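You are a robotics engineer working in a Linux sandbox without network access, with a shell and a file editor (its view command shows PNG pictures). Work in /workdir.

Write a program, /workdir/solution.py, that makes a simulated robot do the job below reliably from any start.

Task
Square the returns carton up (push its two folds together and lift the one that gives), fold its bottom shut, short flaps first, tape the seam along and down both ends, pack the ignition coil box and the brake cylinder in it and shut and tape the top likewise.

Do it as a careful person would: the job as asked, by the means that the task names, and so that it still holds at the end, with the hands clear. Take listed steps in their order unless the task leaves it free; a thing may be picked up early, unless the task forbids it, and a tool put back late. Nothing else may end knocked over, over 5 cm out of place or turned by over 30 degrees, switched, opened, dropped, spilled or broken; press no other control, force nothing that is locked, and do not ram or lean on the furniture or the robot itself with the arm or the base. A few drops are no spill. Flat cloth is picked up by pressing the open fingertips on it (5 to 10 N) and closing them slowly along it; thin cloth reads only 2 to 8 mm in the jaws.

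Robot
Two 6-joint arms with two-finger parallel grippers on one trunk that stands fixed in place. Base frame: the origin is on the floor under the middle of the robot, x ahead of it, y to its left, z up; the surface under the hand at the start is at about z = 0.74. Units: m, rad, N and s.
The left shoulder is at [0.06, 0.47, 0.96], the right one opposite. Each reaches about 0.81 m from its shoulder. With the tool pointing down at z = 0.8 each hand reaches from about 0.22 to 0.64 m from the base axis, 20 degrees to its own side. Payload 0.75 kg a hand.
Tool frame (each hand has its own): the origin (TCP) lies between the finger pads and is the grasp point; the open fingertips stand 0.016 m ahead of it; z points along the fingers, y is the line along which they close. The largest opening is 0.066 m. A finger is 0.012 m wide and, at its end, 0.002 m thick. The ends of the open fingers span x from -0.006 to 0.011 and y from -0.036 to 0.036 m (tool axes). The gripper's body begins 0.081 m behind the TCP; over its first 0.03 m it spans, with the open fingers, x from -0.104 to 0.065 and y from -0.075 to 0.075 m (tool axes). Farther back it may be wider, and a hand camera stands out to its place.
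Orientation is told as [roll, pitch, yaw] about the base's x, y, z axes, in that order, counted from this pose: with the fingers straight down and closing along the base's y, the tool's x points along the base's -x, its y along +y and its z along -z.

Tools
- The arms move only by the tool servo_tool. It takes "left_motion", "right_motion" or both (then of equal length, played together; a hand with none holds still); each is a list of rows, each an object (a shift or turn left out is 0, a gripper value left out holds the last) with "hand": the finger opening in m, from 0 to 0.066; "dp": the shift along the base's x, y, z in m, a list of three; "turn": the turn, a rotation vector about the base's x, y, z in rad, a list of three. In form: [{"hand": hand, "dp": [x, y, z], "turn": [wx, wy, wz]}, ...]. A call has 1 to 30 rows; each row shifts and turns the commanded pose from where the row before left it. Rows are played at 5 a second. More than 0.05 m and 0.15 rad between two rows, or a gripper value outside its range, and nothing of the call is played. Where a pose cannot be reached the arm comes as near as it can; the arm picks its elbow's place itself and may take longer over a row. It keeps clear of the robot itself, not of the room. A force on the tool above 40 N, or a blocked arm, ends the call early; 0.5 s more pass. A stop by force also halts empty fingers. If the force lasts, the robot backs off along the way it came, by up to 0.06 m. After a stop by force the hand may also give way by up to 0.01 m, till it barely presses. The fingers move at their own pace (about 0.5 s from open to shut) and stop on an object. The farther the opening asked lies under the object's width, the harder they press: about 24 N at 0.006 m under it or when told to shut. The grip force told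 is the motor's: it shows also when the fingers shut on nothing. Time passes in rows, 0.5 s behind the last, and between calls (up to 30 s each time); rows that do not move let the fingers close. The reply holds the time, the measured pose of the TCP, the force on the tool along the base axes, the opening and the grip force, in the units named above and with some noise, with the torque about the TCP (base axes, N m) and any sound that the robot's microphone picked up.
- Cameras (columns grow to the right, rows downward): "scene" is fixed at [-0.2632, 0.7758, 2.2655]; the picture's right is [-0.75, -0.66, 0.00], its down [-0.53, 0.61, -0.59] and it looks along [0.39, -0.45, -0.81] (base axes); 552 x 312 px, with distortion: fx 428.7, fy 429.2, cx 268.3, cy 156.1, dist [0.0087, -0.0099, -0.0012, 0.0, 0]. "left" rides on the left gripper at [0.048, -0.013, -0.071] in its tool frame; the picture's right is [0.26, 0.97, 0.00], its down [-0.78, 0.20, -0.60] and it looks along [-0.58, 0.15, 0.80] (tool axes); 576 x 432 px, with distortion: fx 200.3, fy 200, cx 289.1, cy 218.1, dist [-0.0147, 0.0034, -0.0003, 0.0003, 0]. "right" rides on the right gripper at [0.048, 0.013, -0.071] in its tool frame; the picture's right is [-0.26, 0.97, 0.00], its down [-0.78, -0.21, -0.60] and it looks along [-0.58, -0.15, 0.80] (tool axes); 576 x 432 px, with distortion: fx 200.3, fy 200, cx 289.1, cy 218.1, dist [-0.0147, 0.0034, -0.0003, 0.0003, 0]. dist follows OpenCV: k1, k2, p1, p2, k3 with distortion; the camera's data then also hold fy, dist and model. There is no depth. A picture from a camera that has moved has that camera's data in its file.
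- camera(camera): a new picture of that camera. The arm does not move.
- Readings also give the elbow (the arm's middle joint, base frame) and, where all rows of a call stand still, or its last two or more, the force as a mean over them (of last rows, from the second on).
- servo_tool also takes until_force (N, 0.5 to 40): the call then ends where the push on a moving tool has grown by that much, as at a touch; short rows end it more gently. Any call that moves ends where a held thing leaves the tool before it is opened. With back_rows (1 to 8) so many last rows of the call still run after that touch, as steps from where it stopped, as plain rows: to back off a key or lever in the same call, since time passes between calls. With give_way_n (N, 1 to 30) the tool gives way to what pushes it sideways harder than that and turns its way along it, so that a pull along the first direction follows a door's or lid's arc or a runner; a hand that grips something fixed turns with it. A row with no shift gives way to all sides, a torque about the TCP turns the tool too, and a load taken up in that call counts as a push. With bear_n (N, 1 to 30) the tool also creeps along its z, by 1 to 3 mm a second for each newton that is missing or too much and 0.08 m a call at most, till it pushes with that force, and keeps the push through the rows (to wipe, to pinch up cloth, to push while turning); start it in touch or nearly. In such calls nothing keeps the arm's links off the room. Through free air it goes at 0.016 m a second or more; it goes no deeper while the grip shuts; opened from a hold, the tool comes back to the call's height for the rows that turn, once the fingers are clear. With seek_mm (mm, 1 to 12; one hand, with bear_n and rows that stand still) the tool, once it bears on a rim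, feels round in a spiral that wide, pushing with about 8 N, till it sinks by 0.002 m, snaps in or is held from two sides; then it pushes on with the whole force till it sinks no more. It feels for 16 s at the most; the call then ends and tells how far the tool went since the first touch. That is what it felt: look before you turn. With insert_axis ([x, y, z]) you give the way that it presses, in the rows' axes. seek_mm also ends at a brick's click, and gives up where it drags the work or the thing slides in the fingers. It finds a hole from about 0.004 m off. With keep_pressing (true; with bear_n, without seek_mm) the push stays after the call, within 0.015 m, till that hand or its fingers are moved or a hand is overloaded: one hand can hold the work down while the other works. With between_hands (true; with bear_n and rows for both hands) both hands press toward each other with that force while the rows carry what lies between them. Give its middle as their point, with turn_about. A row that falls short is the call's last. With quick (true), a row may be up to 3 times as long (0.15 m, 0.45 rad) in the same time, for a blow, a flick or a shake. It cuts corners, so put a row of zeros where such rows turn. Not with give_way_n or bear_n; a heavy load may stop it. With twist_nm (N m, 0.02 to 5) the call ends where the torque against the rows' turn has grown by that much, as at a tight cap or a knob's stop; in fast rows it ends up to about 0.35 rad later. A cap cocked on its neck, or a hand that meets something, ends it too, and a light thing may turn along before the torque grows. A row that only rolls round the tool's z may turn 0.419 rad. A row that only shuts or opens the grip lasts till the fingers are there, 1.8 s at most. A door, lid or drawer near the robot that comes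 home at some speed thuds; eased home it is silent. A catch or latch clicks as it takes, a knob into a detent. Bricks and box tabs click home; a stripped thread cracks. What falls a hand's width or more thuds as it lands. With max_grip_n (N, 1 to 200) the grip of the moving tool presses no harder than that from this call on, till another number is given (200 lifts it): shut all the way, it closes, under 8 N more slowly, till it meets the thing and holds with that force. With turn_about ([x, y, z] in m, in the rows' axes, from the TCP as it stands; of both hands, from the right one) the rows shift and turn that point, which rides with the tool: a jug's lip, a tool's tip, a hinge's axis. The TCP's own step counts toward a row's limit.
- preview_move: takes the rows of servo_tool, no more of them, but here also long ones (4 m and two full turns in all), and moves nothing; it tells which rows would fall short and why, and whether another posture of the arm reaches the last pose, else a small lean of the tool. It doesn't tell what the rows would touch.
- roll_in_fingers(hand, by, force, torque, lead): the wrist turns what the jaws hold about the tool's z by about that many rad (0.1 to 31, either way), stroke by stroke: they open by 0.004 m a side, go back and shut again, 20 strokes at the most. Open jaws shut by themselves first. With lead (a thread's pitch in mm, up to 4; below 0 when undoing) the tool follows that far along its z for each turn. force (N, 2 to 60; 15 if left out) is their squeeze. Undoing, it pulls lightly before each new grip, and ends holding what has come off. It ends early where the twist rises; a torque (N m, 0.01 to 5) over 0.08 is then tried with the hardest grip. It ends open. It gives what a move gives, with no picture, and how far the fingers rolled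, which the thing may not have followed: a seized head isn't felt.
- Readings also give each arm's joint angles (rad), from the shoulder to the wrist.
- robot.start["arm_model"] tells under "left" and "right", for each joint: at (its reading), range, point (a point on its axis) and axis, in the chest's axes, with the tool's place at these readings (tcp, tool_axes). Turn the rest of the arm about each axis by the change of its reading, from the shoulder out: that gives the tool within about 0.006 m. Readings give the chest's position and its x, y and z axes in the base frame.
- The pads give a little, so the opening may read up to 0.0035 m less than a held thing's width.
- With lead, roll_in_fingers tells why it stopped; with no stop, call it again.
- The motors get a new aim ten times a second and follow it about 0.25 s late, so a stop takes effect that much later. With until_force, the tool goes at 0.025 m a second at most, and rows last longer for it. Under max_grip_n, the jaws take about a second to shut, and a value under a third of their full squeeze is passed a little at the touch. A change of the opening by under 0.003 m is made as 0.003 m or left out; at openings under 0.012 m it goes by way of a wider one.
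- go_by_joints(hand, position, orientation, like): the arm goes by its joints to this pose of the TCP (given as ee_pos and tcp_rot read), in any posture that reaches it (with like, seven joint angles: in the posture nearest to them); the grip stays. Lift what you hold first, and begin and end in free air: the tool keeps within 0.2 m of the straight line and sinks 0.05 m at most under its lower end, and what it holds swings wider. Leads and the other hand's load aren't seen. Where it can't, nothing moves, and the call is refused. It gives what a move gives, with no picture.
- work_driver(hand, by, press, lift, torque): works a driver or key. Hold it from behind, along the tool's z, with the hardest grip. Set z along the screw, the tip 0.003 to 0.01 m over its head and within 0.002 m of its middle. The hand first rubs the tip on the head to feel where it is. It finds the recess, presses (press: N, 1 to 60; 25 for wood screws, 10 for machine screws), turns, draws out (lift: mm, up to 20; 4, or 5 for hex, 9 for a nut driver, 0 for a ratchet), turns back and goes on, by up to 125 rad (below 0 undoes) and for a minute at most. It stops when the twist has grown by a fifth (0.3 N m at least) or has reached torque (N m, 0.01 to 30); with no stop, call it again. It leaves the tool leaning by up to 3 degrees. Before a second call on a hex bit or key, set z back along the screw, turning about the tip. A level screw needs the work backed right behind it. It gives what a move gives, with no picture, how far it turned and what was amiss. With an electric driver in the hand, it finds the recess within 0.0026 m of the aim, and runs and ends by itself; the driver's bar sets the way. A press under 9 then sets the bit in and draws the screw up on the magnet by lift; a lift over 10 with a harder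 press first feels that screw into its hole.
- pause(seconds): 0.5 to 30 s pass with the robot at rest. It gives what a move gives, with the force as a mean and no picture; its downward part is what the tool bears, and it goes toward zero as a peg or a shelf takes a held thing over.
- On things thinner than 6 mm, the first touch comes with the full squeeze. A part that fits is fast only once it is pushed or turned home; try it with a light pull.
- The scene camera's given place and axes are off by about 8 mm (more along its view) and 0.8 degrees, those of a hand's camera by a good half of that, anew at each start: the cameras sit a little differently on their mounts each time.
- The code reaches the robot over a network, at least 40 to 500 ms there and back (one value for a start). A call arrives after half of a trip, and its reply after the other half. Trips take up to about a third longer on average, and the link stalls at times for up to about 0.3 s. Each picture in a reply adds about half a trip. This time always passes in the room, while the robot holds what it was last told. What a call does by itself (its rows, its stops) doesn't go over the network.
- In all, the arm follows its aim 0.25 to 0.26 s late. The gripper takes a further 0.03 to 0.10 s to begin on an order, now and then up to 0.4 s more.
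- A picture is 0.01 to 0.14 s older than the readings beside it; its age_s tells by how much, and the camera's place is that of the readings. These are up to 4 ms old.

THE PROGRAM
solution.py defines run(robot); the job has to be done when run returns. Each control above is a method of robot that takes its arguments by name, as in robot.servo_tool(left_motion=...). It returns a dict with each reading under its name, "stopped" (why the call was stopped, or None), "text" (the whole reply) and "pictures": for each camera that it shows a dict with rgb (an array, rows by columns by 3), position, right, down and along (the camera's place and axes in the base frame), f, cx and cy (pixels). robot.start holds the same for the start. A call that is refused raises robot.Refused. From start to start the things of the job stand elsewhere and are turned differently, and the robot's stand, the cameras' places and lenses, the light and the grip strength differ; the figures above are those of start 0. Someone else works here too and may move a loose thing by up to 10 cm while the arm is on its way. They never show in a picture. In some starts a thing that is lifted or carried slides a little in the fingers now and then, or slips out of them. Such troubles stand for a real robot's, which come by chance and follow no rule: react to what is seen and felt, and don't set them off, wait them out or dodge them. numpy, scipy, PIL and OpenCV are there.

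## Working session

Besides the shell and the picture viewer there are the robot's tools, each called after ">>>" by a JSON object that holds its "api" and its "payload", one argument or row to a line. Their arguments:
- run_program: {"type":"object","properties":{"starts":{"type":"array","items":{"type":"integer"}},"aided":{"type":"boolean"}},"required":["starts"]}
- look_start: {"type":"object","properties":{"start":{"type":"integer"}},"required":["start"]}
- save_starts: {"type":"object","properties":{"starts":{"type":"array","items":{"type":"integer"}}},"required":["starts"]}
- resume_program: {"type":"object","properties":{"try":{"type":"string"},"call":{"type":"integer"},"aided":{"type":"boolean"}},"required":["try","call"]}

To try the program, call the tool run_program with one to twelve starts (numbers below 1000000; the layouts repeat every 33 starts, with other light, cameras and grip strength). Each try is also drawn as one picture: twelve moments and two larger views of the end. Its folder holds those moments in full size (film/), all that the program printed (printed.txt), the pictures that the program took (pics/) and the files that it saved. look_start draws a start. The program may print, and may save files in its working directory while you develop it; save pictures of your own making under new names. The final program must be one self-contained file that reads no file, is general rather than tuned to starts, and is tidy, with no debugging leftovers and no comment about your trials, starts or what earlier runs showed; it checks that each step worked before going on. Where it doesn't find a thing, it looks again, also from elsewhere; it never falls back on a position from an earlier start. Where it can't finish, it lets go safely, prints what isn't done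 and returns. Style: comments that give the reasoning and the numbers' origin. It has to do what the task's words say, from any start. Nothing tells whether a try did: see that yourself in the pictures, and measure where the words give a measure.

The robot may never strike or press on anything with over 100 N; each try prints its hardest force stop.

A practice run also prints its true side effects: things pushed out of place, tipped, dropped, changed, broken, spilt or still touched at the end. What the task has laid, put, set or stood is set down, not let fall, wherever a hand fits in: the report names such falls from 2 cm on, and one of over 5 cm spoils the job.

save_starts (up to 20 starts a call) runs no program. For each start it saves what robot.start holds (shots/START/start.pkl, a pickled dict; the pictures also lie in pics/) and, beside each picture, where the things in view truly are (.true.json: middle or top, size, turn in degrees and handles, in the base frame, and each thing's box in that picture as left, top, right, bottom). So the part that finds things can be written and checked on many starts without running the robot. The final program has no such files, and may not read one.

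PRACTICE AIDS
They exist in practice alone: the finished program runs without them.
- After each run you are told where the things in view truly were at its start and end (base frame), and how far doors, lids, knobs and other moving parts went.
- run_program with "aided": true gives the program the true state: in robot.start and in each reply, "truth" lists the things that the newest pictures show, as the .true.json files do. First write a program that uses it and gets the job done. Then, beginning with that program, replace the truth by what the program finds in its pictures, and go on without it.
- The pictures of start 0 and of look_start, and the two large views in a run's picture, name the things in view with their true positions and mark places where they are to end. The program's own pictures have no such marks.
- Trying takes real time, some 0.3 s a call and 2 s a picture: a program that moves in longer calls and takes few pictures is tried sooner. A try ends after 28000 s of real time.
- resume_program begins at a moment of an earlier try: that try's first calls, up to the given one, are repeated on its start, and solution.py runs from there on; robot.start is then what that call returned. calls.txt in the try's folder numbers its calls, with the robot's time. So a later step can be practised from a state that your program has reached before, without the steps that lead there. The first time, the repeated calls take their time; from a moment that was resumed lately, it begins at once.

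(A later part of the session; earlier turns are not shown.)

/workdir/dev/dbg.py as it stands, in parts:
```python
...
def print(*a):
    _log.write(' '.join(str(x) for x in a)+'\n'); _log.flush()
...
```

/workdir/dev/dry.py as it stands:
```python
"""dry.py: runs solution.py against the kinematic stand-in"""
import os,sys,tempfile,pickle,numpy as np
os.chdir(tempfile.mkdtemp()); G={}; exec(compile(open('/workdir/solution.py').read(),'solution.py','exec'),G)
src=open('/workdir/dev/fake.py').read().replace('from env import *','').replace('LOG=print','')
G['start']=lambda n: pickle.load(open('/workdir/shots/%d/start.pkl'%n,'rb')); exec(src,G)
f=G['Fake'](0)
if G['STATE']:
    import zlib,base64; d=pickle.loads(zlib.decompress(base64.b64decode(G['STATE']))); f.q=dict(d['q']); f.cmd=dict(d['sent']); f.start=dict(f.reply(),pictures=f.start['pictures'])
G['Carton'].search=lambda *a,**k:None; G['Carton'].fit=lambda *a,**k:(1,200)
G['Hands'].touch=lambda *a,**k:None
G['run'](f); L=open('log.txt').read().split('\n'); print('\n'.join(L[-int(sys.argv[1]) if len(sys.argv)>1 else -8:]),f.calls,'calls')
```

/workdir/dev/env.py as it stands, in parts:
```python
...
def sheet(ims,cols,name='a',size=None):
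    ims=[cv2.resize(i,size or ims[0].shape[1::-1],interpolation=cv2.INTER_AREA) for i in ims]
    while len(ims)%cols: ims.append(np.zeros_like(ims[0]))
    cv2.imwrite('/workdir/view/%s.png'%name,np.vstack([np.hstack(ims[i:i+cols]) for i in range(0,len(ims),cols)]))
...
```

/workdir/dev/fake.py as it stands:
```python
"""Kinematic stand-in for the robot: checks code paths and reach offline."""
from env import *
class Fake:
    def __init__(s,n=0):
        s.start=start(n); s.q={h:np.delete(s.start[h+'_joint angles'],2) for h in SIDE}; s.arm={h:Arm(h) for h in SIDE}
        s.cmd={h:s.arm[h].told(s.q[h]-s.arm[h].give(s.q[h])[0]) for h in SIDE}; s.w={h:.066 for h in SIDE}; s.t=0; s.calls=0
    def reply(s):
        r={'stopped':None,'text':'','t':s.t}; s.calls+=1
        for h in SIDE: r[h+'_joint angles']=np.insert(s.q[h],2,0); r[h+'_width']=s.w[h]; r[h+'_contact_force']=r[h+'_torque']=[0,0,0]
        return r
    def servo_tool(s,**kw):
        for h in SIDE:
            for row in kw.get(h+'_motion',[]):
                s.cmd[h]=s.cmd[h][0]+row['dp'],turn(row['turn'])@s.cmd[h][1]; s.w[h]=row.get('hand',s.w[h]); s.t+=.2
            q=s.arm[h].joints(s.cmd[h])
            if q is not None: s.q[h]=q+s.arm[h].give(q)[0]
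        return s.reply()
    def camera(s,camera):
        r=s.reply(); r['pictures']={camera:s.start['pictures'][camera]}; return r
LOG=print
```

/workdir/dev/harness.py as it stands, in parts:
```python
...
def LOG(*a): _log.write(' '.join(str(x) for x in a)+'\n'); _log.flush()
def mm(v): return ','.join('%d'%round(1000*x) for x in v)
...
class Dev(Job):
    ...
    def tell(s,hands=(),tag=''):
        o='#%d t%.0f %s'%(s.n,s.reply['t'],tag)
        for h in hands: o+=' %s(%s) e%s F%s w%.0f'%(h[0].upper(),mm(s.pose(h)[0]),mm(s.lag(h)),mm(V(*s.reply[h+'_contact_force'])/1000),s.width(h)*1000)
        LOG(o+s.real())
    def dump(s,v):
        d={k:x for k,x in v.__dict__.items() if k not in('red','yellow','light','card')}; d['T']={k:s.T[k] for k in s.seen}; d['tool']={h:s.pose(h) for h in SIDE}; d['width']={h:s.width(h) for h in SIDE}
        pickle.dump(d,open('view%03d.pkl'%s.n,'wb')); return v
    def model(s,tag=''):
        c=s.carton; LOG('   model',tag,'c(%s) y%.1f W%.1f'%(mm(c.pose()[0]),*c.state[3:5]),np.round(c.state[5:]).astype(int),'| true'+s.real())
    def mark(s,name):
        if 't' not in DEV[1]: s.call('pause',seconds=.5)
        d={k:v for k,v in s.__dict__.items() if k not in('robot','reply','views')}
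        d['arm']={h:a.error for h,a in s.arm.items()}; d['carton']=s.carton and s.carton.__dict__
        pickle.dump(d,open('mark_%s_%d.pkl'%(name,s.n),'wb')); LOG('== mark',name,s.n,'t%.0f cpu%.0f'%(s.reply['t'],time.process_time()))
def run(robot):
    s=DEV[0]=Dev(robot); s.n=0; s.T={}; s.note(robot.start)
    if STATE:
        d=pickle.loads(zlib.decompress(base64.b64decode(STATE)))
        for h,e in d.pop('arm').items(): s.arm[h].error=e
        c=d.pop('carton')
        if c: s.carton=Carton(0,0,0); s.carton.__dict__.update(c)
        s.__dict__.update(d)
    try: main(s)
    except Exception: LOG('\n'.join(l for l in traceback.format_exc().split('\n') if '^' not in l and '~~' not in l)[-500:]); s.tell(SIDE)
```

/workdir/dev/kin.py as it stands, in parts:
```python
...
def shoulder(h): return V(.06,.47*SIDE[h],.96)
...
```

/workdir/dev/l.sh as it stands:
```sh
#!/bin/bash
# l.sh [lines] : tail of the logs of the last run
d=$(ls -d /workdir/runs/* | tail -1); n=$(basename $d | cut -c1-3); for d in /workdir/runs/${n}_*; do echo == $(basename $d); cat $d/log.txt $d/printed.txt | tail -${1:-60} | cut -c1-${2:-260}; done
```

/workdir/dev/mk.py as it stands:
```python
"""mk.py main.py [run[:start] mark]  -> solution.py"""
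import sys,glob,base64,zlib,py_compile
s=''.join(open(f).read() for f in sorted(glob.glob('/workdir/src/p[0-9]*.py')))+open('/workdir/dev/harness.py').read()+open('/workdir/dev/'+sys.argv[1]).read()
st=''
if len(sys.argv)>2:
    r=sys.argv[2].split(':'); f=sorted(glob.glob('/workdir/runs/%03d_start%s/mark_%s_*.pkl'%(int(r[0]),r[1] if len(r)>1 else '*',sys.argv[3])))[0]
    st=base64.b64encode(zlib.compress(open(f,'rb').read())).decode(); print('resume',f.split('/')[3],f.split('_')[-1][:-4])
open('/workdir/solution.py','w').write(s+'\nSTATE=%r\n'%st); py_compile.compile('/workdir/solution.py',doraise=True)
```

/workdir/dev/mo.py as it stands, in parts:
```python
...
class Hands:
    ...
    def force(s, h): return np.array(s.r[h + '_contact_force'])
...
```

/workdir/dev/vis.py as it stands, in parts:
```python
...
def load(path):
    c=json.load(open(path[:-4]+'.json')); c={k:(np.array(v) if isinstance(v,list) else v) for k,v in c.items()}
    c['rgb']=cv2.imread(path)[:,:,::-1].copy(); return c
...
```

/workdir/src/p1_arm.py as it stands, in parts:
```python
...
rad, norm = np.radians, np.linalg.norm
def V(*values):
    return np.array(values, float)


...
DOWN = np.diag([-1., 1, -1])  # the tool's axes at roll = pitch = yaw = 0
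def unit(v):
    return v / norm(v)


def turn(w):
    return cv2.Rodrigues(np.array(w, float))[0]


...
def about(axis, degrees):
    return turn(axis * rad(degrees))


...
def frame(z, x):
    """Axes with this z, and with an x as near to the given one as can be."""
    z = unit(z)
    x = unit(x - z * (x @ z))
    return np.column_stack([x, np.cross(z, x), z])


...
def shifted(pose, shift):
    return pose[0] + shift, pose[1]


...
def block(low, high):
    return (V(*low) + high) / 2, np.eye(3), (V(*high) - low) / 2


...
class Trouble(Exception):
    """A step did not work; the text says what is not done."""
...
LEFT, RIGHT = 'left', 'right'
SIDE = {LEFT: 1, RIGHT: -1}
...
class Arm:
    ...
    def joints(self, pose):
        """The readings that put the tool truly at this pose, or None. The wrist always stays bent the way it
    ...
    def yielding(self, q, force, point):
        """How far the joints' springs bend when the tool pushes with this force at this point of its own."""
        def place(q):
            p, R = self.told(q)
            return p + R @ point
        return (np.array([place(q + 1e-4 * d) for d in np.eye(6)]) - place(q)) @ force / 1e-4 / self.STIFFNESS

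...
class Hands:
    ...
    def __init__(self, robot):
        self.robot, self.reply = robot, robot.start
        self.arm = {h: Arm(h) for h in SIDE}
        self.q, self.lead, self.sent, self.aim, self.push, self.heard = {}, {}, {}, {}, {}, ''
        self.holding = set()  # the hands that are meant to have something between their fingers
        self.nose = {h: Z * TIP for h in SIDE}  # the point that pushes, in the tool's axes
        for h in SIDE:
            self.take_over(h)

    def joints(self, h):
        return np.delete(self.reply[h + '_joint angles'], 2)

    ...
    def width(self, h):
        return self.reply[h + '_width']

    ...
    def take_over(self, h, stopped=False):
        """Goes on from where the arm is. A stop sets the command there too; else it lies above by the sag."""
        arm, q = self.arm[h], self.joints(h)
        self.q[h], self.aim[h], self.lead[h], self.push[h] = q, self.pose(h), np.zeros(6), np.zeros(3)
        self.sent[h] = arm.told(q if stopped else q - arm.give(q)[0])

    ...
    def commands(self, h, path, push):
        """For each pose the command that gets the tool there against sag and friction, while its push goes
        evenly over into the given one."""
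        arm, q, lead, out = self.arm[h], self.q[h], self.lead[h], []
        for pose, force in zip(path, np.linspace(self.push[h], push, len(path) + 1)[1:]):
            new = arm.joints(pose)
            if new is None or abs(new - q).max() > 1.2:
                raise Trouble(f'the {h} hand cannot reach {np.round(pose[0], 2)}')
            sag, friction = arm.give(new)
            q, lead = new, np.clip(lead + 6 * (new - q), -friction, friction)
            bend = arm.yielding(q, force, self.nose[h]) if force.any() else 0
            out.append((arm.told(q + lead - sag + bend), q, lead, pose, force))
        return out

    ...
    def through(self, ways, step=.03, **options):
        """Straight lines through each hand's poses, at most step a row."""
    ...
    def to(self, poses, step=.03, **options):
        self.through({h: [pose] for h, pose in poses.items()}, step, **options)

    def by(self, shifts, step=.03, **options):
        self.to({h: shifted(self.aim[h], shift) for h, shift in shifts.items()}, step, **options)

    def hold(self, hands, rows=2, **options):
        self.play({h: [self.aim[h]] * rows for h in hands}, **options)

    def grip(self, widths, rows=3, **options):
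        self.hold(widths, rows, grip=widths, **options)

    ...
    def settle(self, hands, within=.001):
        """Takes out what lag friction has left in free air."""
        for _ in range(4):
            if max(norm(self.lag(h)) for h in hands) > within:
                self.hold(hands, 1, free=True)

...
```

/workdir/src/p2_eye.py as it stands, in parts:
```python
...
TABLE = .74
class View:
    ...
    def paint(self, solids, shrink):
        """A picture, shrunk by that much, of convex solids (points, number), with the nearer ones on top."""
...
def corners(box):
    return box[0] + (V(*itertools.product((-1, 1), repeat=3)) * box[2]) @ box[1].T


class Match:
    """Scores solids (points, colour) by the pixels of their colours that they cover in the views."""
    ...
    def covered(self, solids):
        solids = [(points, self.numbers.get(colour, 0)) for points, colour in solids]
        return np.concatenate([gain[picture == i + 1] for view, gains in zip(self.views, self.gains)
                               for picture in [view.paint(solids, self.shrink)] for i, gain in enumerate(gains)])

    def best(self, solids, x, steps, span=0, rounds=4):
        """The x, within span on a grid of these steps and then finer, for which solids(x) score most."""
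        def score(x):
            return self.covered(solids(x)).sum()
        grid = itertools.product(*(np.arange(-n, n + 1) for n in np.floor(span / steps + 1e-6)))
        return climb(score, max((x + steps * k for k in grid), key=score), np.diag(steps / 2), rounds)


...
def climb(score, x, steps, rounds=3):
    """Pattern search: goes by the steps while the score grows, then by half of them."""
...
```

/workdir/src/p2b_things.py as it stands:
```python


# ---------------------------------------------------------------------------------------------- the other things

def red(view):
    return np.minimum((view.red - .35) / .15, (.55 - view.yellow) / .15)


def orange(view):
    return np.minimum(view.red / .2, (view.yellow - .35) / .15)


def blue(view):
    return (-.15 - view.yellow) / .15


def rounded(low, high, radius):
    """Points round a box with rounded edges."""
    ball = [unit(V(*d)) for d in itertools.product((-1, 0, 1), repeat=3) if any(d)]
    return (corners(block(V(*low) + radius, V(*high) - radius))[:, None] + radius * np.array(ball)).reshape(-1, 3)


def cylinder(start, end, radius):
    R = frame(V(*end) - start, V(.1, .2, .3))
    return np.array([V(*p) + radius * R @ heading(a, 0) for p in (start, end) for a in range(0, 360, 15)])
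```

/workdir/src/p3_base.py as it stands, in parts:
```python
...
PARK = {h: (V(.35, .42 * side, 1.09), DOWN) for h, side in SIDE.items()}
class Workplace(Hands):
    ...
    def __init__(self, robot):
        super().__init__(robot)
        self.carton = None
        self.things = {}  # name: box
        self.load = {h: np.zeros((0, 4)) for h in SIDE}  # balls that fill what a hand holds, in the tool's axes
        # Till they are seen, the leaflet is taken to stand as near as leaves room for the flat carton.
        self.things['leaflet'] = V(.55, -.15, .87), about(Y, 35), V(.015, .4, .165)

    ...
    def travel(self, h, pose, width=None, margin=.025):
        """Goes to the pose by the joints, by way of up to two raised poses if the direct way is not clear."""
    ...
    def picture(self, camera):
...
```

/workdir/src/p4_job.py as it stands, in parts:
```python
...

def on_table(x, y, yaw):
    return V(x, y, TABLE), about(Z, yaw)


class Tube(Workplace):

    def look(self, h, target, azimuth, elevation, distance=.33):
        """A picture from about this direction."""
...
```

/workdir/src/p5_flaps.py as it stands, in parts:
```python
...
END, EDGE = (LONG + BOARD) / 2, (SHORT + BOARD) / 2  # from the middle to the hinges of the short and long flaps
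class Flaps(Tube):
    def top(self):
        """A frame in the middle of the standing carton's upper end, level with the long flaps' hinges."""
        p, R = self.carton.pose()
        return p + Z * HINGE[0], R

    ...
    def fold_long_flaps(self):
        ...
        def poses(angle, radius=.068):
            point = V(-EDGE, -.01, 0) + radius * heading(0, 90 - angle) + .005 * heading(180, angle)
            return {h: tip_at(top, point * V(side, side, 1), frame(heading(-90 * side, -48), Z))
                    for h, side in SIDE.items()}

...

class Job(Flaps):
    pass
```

View /workdir/view/a.png

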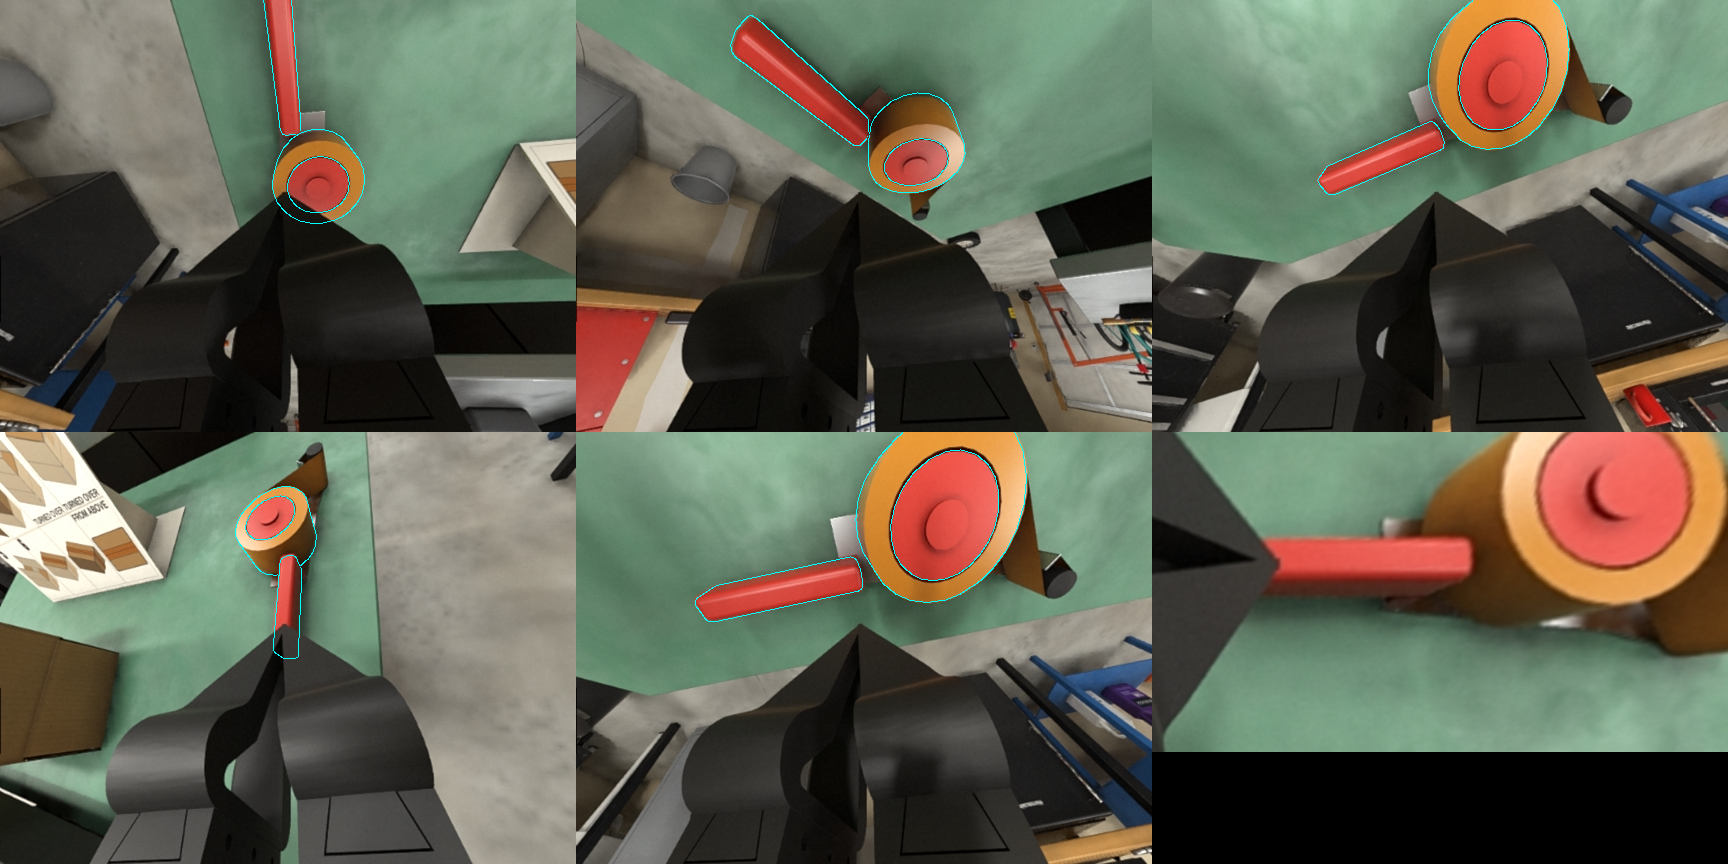

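```bash
cd /workdir; cat >> src/p2b_things.py <<'E'


def placed(pose, solids):
    return [(pose[0] + points @ pose[1].T, colour) for points, colour in solids]


def on_table(x, y, yaw, height=0.):
    return V(x, y, TABLE + height), about(Z, yaw)


class Thing:
    """Lies on the table at its spot (x, y, yaw). Its solids are told in its own frame, that high above the table."""

    def __init__(self, name, height, solids):
        self.name, self.height, self.solids, self.spot = name, height, solids, None
        self.colours = list(dict.fromkeys(colour for _, colour in solids if colour))

    def pose(self, spot=None):
        return on_table(*(self.spot if spot is None else spot), self.height)

    def box(self):
        points, (p, R) = np.vstack([points for points, _ in self.solids]), self.pose()
        middle, _, half = block(points.min(0), points.max(0))
        return p + R @ middle, R, half

    def locate(self, views, near, span):
        """Finds it within span of that spot. Gives how well its colours show there, from -1 to 1."""
        def solids(spot):
            return placed(self.pose(spot), self.solids)

        spot, _ = Match(views, self.colours, 4).best(solids, V(*near), V(.03, .03, 20), V(*span), 2)
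        fine = Match(views, self.colours, 1)
        self.spot, _ = fine.best(solids, spot, V(.008, .008, 4))
        gains = fine.covered(solids(self.spot))
        return gains.sum() / (abs(gains).sum() + 300)


# The tape gun's frame: x along the handle to the front, y toward the roll, z along the roll's axis, away from the
# side plate on which the gun lies.
ROLLER, ROLLER_RADIUS = V(.234, -.033, 0), .012
GUN = [(rounded((-.06, -.011, -.018), (.071, .011, .018), .0055), red),
       (cylinder((.13, .027, -.024), (.13, .027, .026), .053), orange),
       (cylinder((.13, .027, .026), (.13, .027, .027), .036), red),
       (cylinder(ROLLER - .026 * Z, ROLLER + .026 * Z, ROLLER_RADIUS), None),
       (V(*[(*corner, z) for corner in ((.05, -.012), (.05, .035), (.13, .035), (.24, -.02), (.24, -.04))
            for z in (-.029, -.026)]), None)]
E
python3 - <<'E'
s=open('/workdir/src/p4_job.py').read()
s=s.replace('''def on_table(x, y, yaw):
    return V(x, y, TABLE), about(Z, yaw)


''','');open('/workdir/src/p4_job.py','w').write(s)
s=open('/workdir/src/p5_flaps.py').read()
s=s.replace('''

class Job(Flaps):
    pass
''','').replace("V(-EDGE, -.01, 0)","V(-EDGE, -.015, 0)");open('/workdir/src/p5_flaps.py','w').write(s)
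s=open('/workdir/src/p3_base.py').read()
s=s.replace("        self.things = {}  # name: box\n","        self.things = {}  # name: box\n        self.gun = Thing('tape gun', .029, GUN)\n");open('/workdir/src/p3_base.py','w').write(s)
E
cat > src/p6_gun.py <<'E'


# ---------------------------------------------------------------------------------------------- the tape gun

def held(grasp):
    """The gun's frame in the tool's axes. It pivots about the line of the jaws (0: along the fingers), may lie
    shifted along its x and z, and has some degrees of play between the fingers."""
    pivot, x, z, swing, y = grasp
    R = about(Y, pivot) @ frame(-X, Z) @ about(Z, swing)
    return y * Y - R @ V(x, 0, z), R


def chain(a, b):
    return a[0] + a[1] @ b[0], a[1] @ b[1]


def inverse(pose):
    return -pose[1].T @ pose[0], pose[1].T


class Gun(Flaps):

    def find(self, h, thing, near, span, distance):
        """Two pictures from above, and two more from other sides if those do not show it."""
        views, toward = [], int(np.degrees(math.atan2(*(self.arm[h].shoulder[:2] - near[:2])[::-1])))
        for azimuths in ((-50, 50), (-100, 100)):
            views += [self.look(h, on_table(*near)[0], toward + azimuth, 62, distance) for azimuth in azimuths]
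            quality = thing.locate(views, near, span)
            LOG('  find', thing.name, thing.spot, round(quality, 2))
            if quality > .6:
                self.things[thing.name] = thing.box()
                return
        raise Trouble(f'the {thing.name} is not found')

    def set_grasp(self, grasp):
        self.grasp, (p, R) = grasp, held(grasp)
        balls = V((-.04, 0, 0, .022), (.05, 0, 0, .03), (.13, .027, 0, .058), (.19, -.015, 0, .035), (*ROLLER, .028))
        self.load[RIGHT] = np.c_[p + balls[:, :3] @ R.T, balls[:, 3]]
        self.nose[RIGHT] = p + R @ ROLLER

    def see_grasp(self, span=0):
        """Measures in the hand's own picture how the gun sits."""
        self.load[RIGHT] = np.zeros((0, 4))
        view = self.picture(RIGHT)
        self.dump(view)

    def take_gun(self):
        gun = self.gun
        self.find(RIGHT, gun, V(.5, -.66, 0), (.18, .15, 40), .36)
        self.find(RIGHT, gun, gun.spot, (.1, .1, 20), .26)
        grasp = V(-65, .008, 0, 0, 0)
        pose = chain(gun.pose(), inverse(held(grasp)))
        self.travel(RIGHT, shifted(pose, Z * .09), .05)
        self.to({RIGHT: shifted(pose, Z * .045)}, .015, free=True)
        self.settle([RIGHT])
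        self.to({RIGHT: pose}, .01, free=True)
        self.grip({RIGHT: 0}, 5)
        self.holding.add(RIGHT)
        del self.things[gun.name]
        front = chain(gun.pose(), (V(.24, 0, -.029), np.eye(3)))
        self.through({RIGHT: [(chain(chain(front, (0 * Z, about(Y, a))), (grasp[1] * X - V(.24, 0, -.029), np.eye(3)))[0], pose[1])
                              for a in np.linspace(10, 70, 5)]}, .012, push={RIGHT: 4.5 * Z})
        self.by({RIGHT: Z * .04}, .012)
        self.set_grasp(V(0, *grasp[1:]))


class Job(Gun):
    pass
E
cd dev; python3 - <<'E'
s=open('harness.py').read()
s=s.replace("    def model(s","""    def gunpose(s):
        if 'red tape gun' not in s.seen: return None
        g=s.T['red tape gun']; p,R=s.pose(RIGHT); c=V(*g['centre']); h=V(*g['handles'][0])
        e=unit(c-h); n=unit(np.cross(e,R[:,1])); gx=turn(-n*.1808)@e; return h,np.column_stack([gx,np.cross(n,gx),n])
    def guntell(s,tag=''):
        g=s.gunpose()
        if g is None: return LOG('   gun unseen',tag)
        p,R=chain(inverse(s.pose(RIGHT)),g); o=-R.T@p; r=chain(g,(ROLLER,np.eye(3))); r=chain(inverse(s.top()),r); a=-r[1][:,0]
        LOG('   gun',tag,'pivot %.1f swing %.1f at %s w%.1f | roller %s th %.0f lat %.0f'%(np.degrees(math.atan2(R[0,0],R[2,0])),np.degrees(math.asin(R[1,0])),mm(o),1000*s.width(RIGHT),mm(r[0]),np.degrees(math.atan2(a[2],-a[1])),np.degrees(a[0])))
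    def model(s""")
s=s.replace("if k not in('robot','reply','views')}","if k not in('robot','reply','views','gun','items','leaflet')}; d['spots']={k:getattr(s,k).spot for k in ('gun',)}")
s=s.replace("        c=d.pop('carton')\n","        c=d.pop('carton')\n        for k,v in d.pop('spots',{}).items(): getattr(s,k).spot=v\n")
open('harness.py','w').write(s)
s=open('dry.py').read()
s=s.replace("G['Hands'].touch=","def _loc(s,v,near,span):\n    s.spot=np.array({'tape gun':(.478,-.64,0)}.get(s.name,near),float); return 1\nG['Thing'].locate=_loc\nG['Hands'].touch=")
open('dry.py','w').write(s)
E
cat > m4.py <<'E'
def main(s):
    s.travel(LEFT,PARK[LEFT],0)
    s.take_gun(); s.tell([RIGHT]); s.see_grasp(); s.guntell('lifted'); s.mark('lifted')
    for tilt,z in ((40,1.08),(50,1.12),(60,1.17),(70,1.22)):
        s.to({RIGHT:(V(.5,-.58,z),about(Y,-tilt)@DOWN)},.015); s.hold([RIGHT],5); s.tell([RIGHT]); s.see_grasp(); s.guntell(tilt); LOG(s.joints(RIGHT))
    s.to({RIGHT:(V(.45,-.5,1.15),about(Y,-45)@DOWN)},.015); s.see_grasp(); s.guntell()
    s.mark('gun')
    s.to({RIGHT:(V(.42,-.5,1.1),about(X,50)@about(Y,-45)@DOWN)},.015); s.see_grasp(); s.guntell()
    s.to({RIGHT:(V(.42,-.4,1.15),about(X,-15)@about(Y,-45)@DOWN)},.015); s.see_grasp(); s.guntell()
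E
python3 mk.py m4.py 77:0 long; python3 dry.py 24 | cut -c1-200
```

```text
resume 077_start0 189
  find tape gun [ 0.478 -0.64   0.   ] 1
  find tape gun [ 0.478 -0.64   0.   ] 1
#207 t30  R(671,-642,1015) e5,-2,8 F0,0,0 w0 b: t:
   gun unseen lifted
== mark lifted 208 t30 cpu2
#210 t33  R(503,-584,1099) e3,-4,19 F0,0,0 w0 b: t:
   gun unseen 40
[-0.3341 -0.1073  1.7505  0.262   0.8206 -0.4627]
#213 t35  R(502,-584,1139) e2,-4,19 F0,0,0 w0 b: t:
   gun unseen 50
[-0.36   -0.1847  1.7828  0.3915  0.7172 -0.5615]
#216 t37  R(501,-584,1197) e1,-4,27 F0,0,0 w0 b: t:
   gun unseen 60
[-0.3839 -0.2442  1.7571  0.5345  0.6463 -0.6632]
#219 t38  R(499,-583,1247) e-1,-3,27 F0,0,0 w0 b: t:
   gun unseen 70
[-0.4034 -0.2834  1.7332  0.7038  0.5765 -0.7863]
   gun unseen 
== mark gun 222 t40 cpu2
   gun unseen 
   gun unseen 
 38 calls
```

```bash
cd /workdir; python3 - <<'E'
s=open('src/p1_arm.py').read()
s=s.replace("""        for h in SIDE:
            self.take_over(h)

    def joints""","""        self.burden = {h: (0 * Z, 0 * Z) for h in SIDE}  # the force that bears a held thing, and its middle
        for h in SIDE:
            self.take_over(h)

    def joints""")
s=s.replace("bend = arm.yielding(q, force, self.nose[h]) if force.any() else 0","bend = sum(arm.yielding(q, *load) for load in ((force, self.nose[h]), self.burden[h]) if load[0].any())")
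open('src/p1_arm.py','w').write(s)
s=open('src/p6_gun.py').read()
a=s.index("        front = chain(gun.pose()"); b=s.index("class Job")
s=s[:a]+'''        self.by({RIGHT: Z * .12}, .012)
        self.set_grasp(V(-10, *grasp[1:]))
        self.to({RIGHT: (V(.5, -.58, 1.06), about(Y, -25) @ DOWN)}, .012)


'''+s[b:]
s=s.replace("        self.nose[RIGHT] = p + R @ ROLLER\n","        self.nose[RIGHT], self.burden[RIGHT] = p + R @ ROLLER, (4.5 * Z, p + R @ V(.11, .01, 0))\n")
open('src/p6_gun.py','w').write(s)
E
cd dev; python3 mk.py m4.py 77:0 long; python3 dry.py 3 | cut -c1-200
```

```text
resume 077_start0 189
   gun unseen 
   gun unseen 
 38 calls
```

>>> {"api": "resume_program", "payload": {
  "try": "077_start0",
  "call": 189,
  "aided": true
}}

```text
start 0: the program ran to its end; ended at 459 s after 41 calls; force stops 0; side effects: returns gun is still touched; picture: runs/078_start0/film.png
truly, at the start (base frame, m): returns carton middle [0.352, -0.065, 0.742], turned -90.0 degrees; ignition coil box middle [0.461, 0.373, 0.767], turned -166.0 degrees; returns carton inside top [0.307, -0.065, 0.828], turned -90.0 degrees; brake cylinder middle [0.409, 0.245, 0.763], turned 80.0 degrees; returns carton left wall middle [0.352, -0.03, 0.749], turned to 2.0 degrees (shut 90.0, open 0.0); returns carton left bottom flap middle [0.262, -0.03, 0.749], turned to 0.0 degrees (shut 90.0, open 0.0); returns carton front bottom flap middle [0.258, -0.065, 0.742], turned to 0.0 degrees (shut 90.0, open 0.0); returns carton left top flap middle [0.442, -0.03, 0.749], turned to 0.0 degrees (shut 90.0, open 0.0); returns carton front top flap middle [0.446, -0.065, 0.742], turned to 0.0 degrees (shut 90.0, open 0.0); returns carton back wall middle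 [0.352, -0.235, 0.752], turned to 178.0 degrees (shut 90.0, open 0.0); returns carton back bottom flap middle [0.258, -0.235, 0.752], turned to 0.0 degrees (shut 90.0, open 0.0); returns carton back top flap middle [0.446, -0.235, 0.752], turned to 0.0 degrees (shut 90.0, open 0.0); carton leaflet middle [0.682, -0.15, 0.873], turned -90.0 degrees
truly, at the end (base frame, m): returns carton middle [0.242, -0.196, 0.876], turned -80.0 degrees; ignition coil box middle [0.461, 0.373, 0.767], turned -166.0 degrees; returns carton inside top [0.327, -0.181, 0.921], turned -80.0 degrees; brake cylinder middle [0.409, 0.245, 0.763], turned 80.0 degrees; red tape gun middle [0.431, -0.409, 1.055], turned -84.0 degrees; returns carton right bottom flap middle [0.341, -0.259, 0.921], turned to 92.9 degrees (shut 90.0, open 0.0); returns carton right wall middle [0.348, -0.301, 0.876], turned to 90.0 degrees (shut 90.0, open 0.0); returns carton back bottom flap middle [0.379, -0.172, 0.953], turned to 52.6 degrees (shut 90.0, open 0.0); returns carton front bottom flap middle [0.276, -0.19, 0.953], turned to 52.7 degrees (shut 90.0, open 0.0); returns carton back wall middle [0.413, -0.166, 0.876], turned to 90.0 degrees (shut 90.0, open 0.0); returns carton right top flap middle [0.348, -0.301, 0.787], turned to -0.0 degrees (shut 90.0, open 0.0); returns carton left bottom flap middle [0.315, -0.103, 0.921], turned to 93.6 degrees (shut 90.0, open 0.0); returns carton back top flap middle [0.412, -0.167, 0.783], turned to 1.2 degrees (shut 90.0, open 0.0)
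truly, parts that move: returns carton left wall turns from 90 (shut) to 0 (open) degrees: 2 at the start, 2 to 92.1 on the way, 90 at the end; returns carton left bottom flap turns from 90 (shut) to 0 (open) degrees: 0 at the start, 0 to 155.8 on the way, 93.6 at the end; returns carton front bottom flap turns from 90 (shut) to 0 (open) degrees: 0 at the start, 0 to 90.4 on the way, 52.7 at the end; returns carton left top flap turns from 90 (shut) to 0 (open) degrees: 0 at the start, 0 to 0 on the way, 0 at the end; returns carton front top flap turns from 90 (shut) to 0 (open) degrees: 0 at the start, -0.9 to 2.4 on the way, 0.5 at the end; returns carton back wall turns from 90 (shut) to 0 (open) degrees: 178 at the start, 87.9 to 178 on the way, 90 at the end; returns carton back bottom flap turns from 90 (shut) to 0 (open) degrees: 0 at the start, 0 to 90.4 on the way, 52.6 at the end; returns carton back top flap turns from 90 (shut) to 0 (open) degrees: 0 at the start, -1.1 to 2.2 on the way, 1.2 at the end
```

```bash
cd /workdir/dev; ./l.sh 60 230
```

```text
== 078_start0
  find tape gun [ 0.4805 -0.6405  0.    ] 0.91
  find tape gun [ 0.4795 -0.641   0.    ] 0.83
#209 t437  R(502,-581,1060) e2,-1,0 F2,-1,-9 w22 r(348,-301,876) W90 b:r93,b53 t:r0
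   gun lifted pivot 3.1 swing 0.2 at 1,3,2 w21.8 | roller 181,-473,-83 th 94 lat -21
== mark lifted 211 t438 cpu2
#213 t441  R(502,-583,1080) e2,-3,0 F9,-2,-1 w22 r(348,-301,876) W90 b:r93,b53 t:r0
   gun 40 pivot 15.5 swing 0.4 at 0,3,-1 w21.8 | roller 192,-477,-58 th 94 lat -24
[-0.33  -0.084  1.766  0.25   0.826 -0.454]
#216 t444  R(501,-582,1121) e1,-2,1 F7,-2,-2 w22 r(348,-301,876) W90 b:r93 t:
   gun 50 pivot 29.9 swing -0.4 at 0,2,-4 w21.8 | roller 176,-475,-23 th 94 lat -19
[-0.358 -0.166  1.799  0.384  0.735 -0.564]
#219 t447  R(501,-584,1171) e1,-4,1 F4,-1,-6 w22 r(348,-301,876) W90 b:r93 t:
   gun 60 pivot 33.8 swing -0.6 at 1,2,-5 w21.8 | roller 201,-484,39 th 96 lat -25
[-0.384 -0.229  1.794  0.531  0.653 -0.675]
#222 t450  R(502,-584,1222) e2,-4,2 F4,-2,-4 w22 b: t:
   gun 70 pivot 43.7 swing -0.6 at 2,2,-7 w21.8 | roller 204,-484,93 th 96 lat -25
[-0.405 -0.265  1.763  0.703  0.592 -0.803]
   gun  pivot 43.6 swing -0.2 at -1,2,-7 w21.8 | roller 74,-375,-9 th 91 lat -2
== mark gun 226 t454 cpu2
   gun  pivot 43.4 swing -0.5 at 1,2,-7 w21.8 | roller 74,-188,-7 th 43 lat -9
   gun  pivot 43.5 swing -0.9 at -1,2,-8 w21.8 | roller 51,-326,7 th 105 lat 1
```

```bash
cd /workdir/dev; cat > a.py <<'E'
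from env import *
vs=views(78); ims=[]
for v in vs:
    tool=v.tool[RIGHT]; v.hidden=[b for b in v.hidden if norm(b[0]-tool[0])>.1]+[b for b in v.hidden if norm(b[0]-tool[0])<=.1]
    def solids(g): return placed(chain(tool,held(g)),GUN)
    t=time.time()
    g,_=Match([v],[red,orange],4).best(solids,V(20,0,0,0,0),V(10,.01,.01,4,.004),V(40,0,0,0,0),2)
    m=Match([v],[red,orange],1); g,sc=m.best(solids,g,V(4,.004,.004,2,.002))
    G=v.T['red tape gun']; c=V(*G['centre']); h=V(*G['handles'][0]); e=unit(c-h); n=unit(np.cross(e,tool[1][:,1])); gx=turn(-n*.1808)@e; tr=h+.234*gx-.033*np.cross(n,gx)
    print(np.round(g*V(1,1000,1000,1,1000),1),round(m.covered(solids(g)).mean(),2),'roller err',np.round(1000*tool[1].T@(chain(chain(tool,held(g)),(ROLLER,np.eye(3)))[0]-tr)),round(time.time()-t,1))
    lab=v.paint([(a,{red:1,orange:2,None:3}[c]) for a,c in solids(g)],1); im=v.rgb[:,:,::-1].copy(); im[cv2.Canny(lab*80,50,50)>0]=(255,255,0)
    im[cv2.Canny(v.paint([(corners(b),200) for b in v.hidden],1),50,50)>0]=(255,0,255)
    ims.append(im)
sheet([ims[i] for i in (0,2,4,5,6,7)],3)
E
python3 a.py
```

```text
[-10.    0.8   1.5   0.2  -0.5] 0.14 roller err [-54.   2.  -3.] 0.1
[ -6.  -29.8   3.    0.5  -2.5] 0.3 roller err [-86.   1.  37.] 0.1
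[29.8  8.  -1.5 -1.6  3.5] 0.3 roller err [-3.  0. -9.] 0.1
[33.8  8.   0.  -1.4  2.8] 0.32 roller err [-1.  2. -9.] 0.1
[42.   8.  -1.  -2.2  3.9] 0.3 roller err [-6. -0. -5.] 0.1
[44.  13.3 -1.5 -4.8  5.2] 0.27 roller err [ -6. -10. -18.] 0.1
[43.2  8.   0.  -3.2  4. ] 0.19 roller err [ -2.  -4. -10.] 0.1
[ 52.   11.3 -10.5  -0.6   1.1] 0.35 roller err [ 13.   4. -30.] 0.1
```

View /workdir/view/a.png

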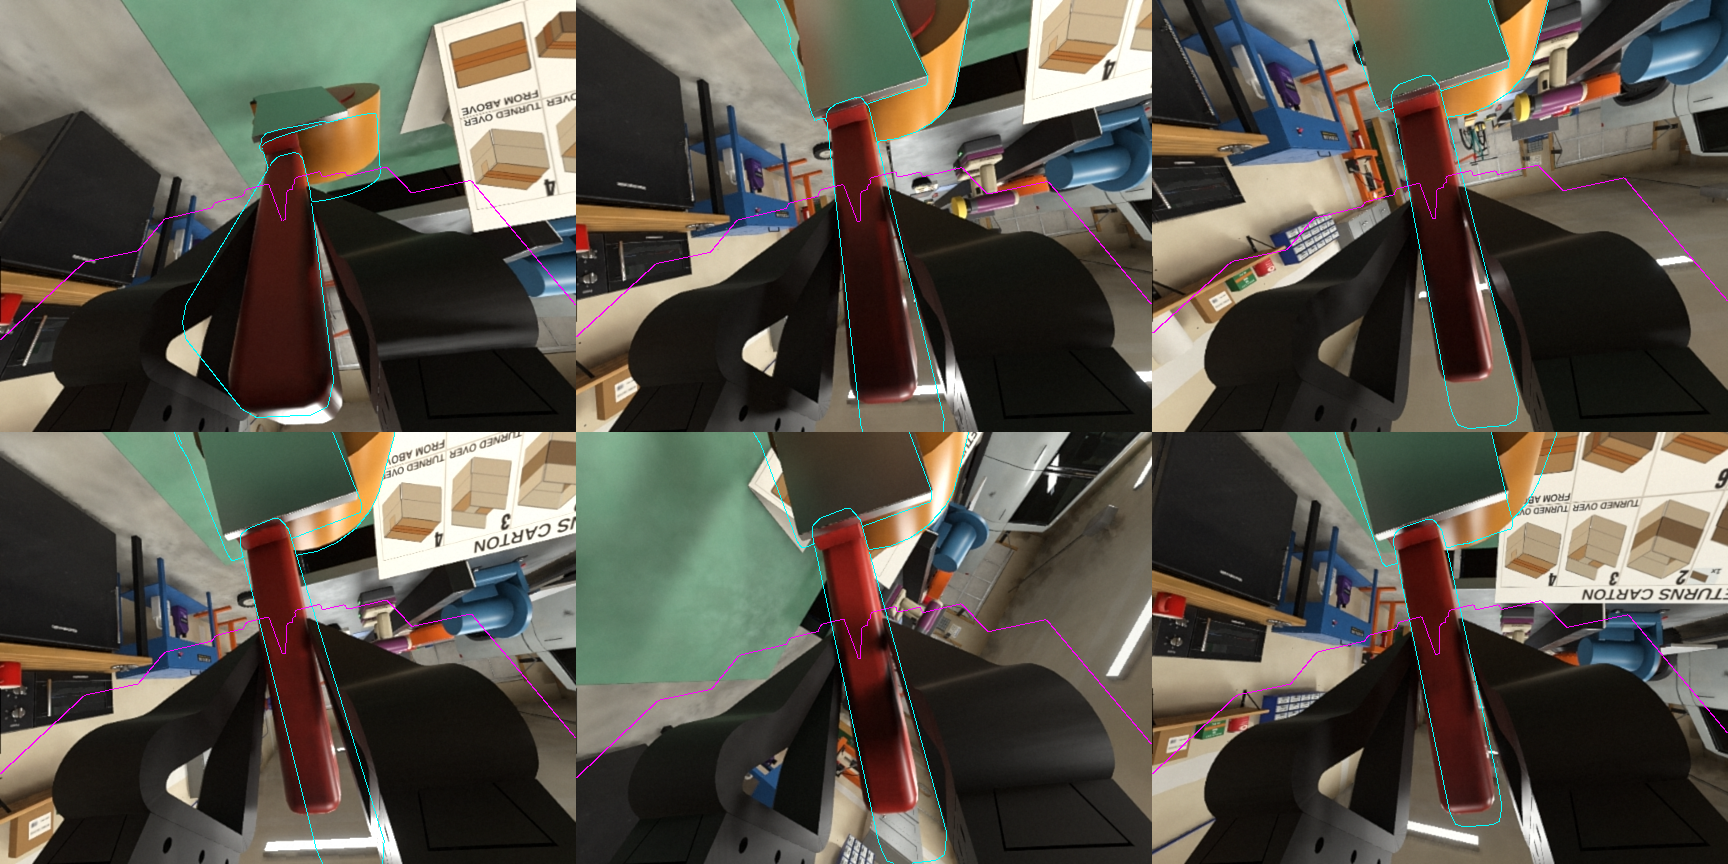

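```bash
cd /workdir/dev; cat > a.py <<'E'
from env import *
vs=views(78); ims=[]
def model(d):
    return [(rounded((d[0], -d[1], -d[2]), (.071, d[1], d[2]), d[3]), red),
       (cylinder((d[4], .027, -.024), (d[4], .027, .026), d[5]), orange),
       (corners(block((d[6],-.01,-.026),(.07,.01,-.016))),red),
       (V(*[(*corner, z) for corner in ((d[7], d[8]), (d[7], d[9]), (.13, d[9]), (.24, -.02), (.24, -.04)) for z in (d[10], d[10]+.003)]), None)]
def true(v):
    tool=v.tool[RIGHT]; G=v.T['red tape gun']; c=V(*G['centre']); h=V(*G['handles'][0]); e=unit(c-h); n=unit(np.cross(e,tool[1][:,1])); gx=turn(-n*.1808)@e
    return h,np.column_stack([gx,np.cross(n,gx),n])
for v in vs: v.hidden=[]
ms=[Match([v],[red,orange],1) for v in vs]
def sc(x): return sum(m.covered(placed(shifted(true(v),v.tool[RIGHT][1]@x[11:]),model(x))).sum() for m,v in zip(ms[2:],vs[2:]))
x,s=climb(sc,V(-.06,.011,.018,.0055,.13,.053,.056,.055,-.012,.035,-.029,0,0,0),np.eye(14)*.002,3); print(x,s)
M=model(x)
for v in vs:
    tool=v.tool[RIGHT]
    def solids(g): return placed(chain(tool,held(g)),M)
    g,_=Match([v],[red,orange],4).best(solids,V(20,0,-.004,0,0),V(10,.01,.01,4,.004),V(40,0,0,0,0),2)
    m=Match([v],[red,orange],1); g,sc=m.best(solids,g,V(4,.004,.004,2,.002))
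    tr=chain(true(v),(ROLLER,np.eye(3)))[0]
    print(np.round(g*V(1,1000,1000,1,1000),1),round(m.covered(solids(g)).mean(),2),'roller err',np.round(1000*tool[1].T@(chain(chain(tool,held(g)),(ROLLER,np.eye(3)))[0]-tr)))
    lab=v.paint([(a,{red:1,orange:2,None:3}[c]) for a,c in solids(g)],1); im=v.rgb[:,:,::-1].copy(); im[cv2.Canny(lab*80,50,50)>0]=(255,255,0)
    ims.append(im[:,150:450])
sheet([ims[i] for i in (0,2,4,6)],4)
E
python3 a.py
```

```text
[-0.0605  0.011   0.0175  0.0095  0.133   0.057   0.07    0.054  -0.02    0.041  -0.027  -0.002   0.002   0.    ] 94502.01
[-1. -1. -3.  0. -1.] 0.71 roller err [-22.   1.   2.]
[ 7.8  0.  -2.5 -0.5 -0.1] 0.6 roller err [-32.  -1.   6.]
[30.   1.5 -7.   0.  -0.2] 0.8 roller err [-3.  3.  0.]
[34.   1.  -6.8 -0.4  0. ] 0.8 roller err [-1.  3.  1.]
[43.8  2.5 -9.5 -0.4  0. ] 0.78 roller err [-2.  3.  1.]
[42.2  1.8 -8.5 -0.5  0. ] 0.73 roller err [-7.  1.  3.]
[42.8  0.5 -8.  -0.8  0.6] 0.62 roller err [-3.  2.  3.]
[44.5  3.  -9.  -1.  -1. ] 0.75 roller err [-0.  1. -5.]
```

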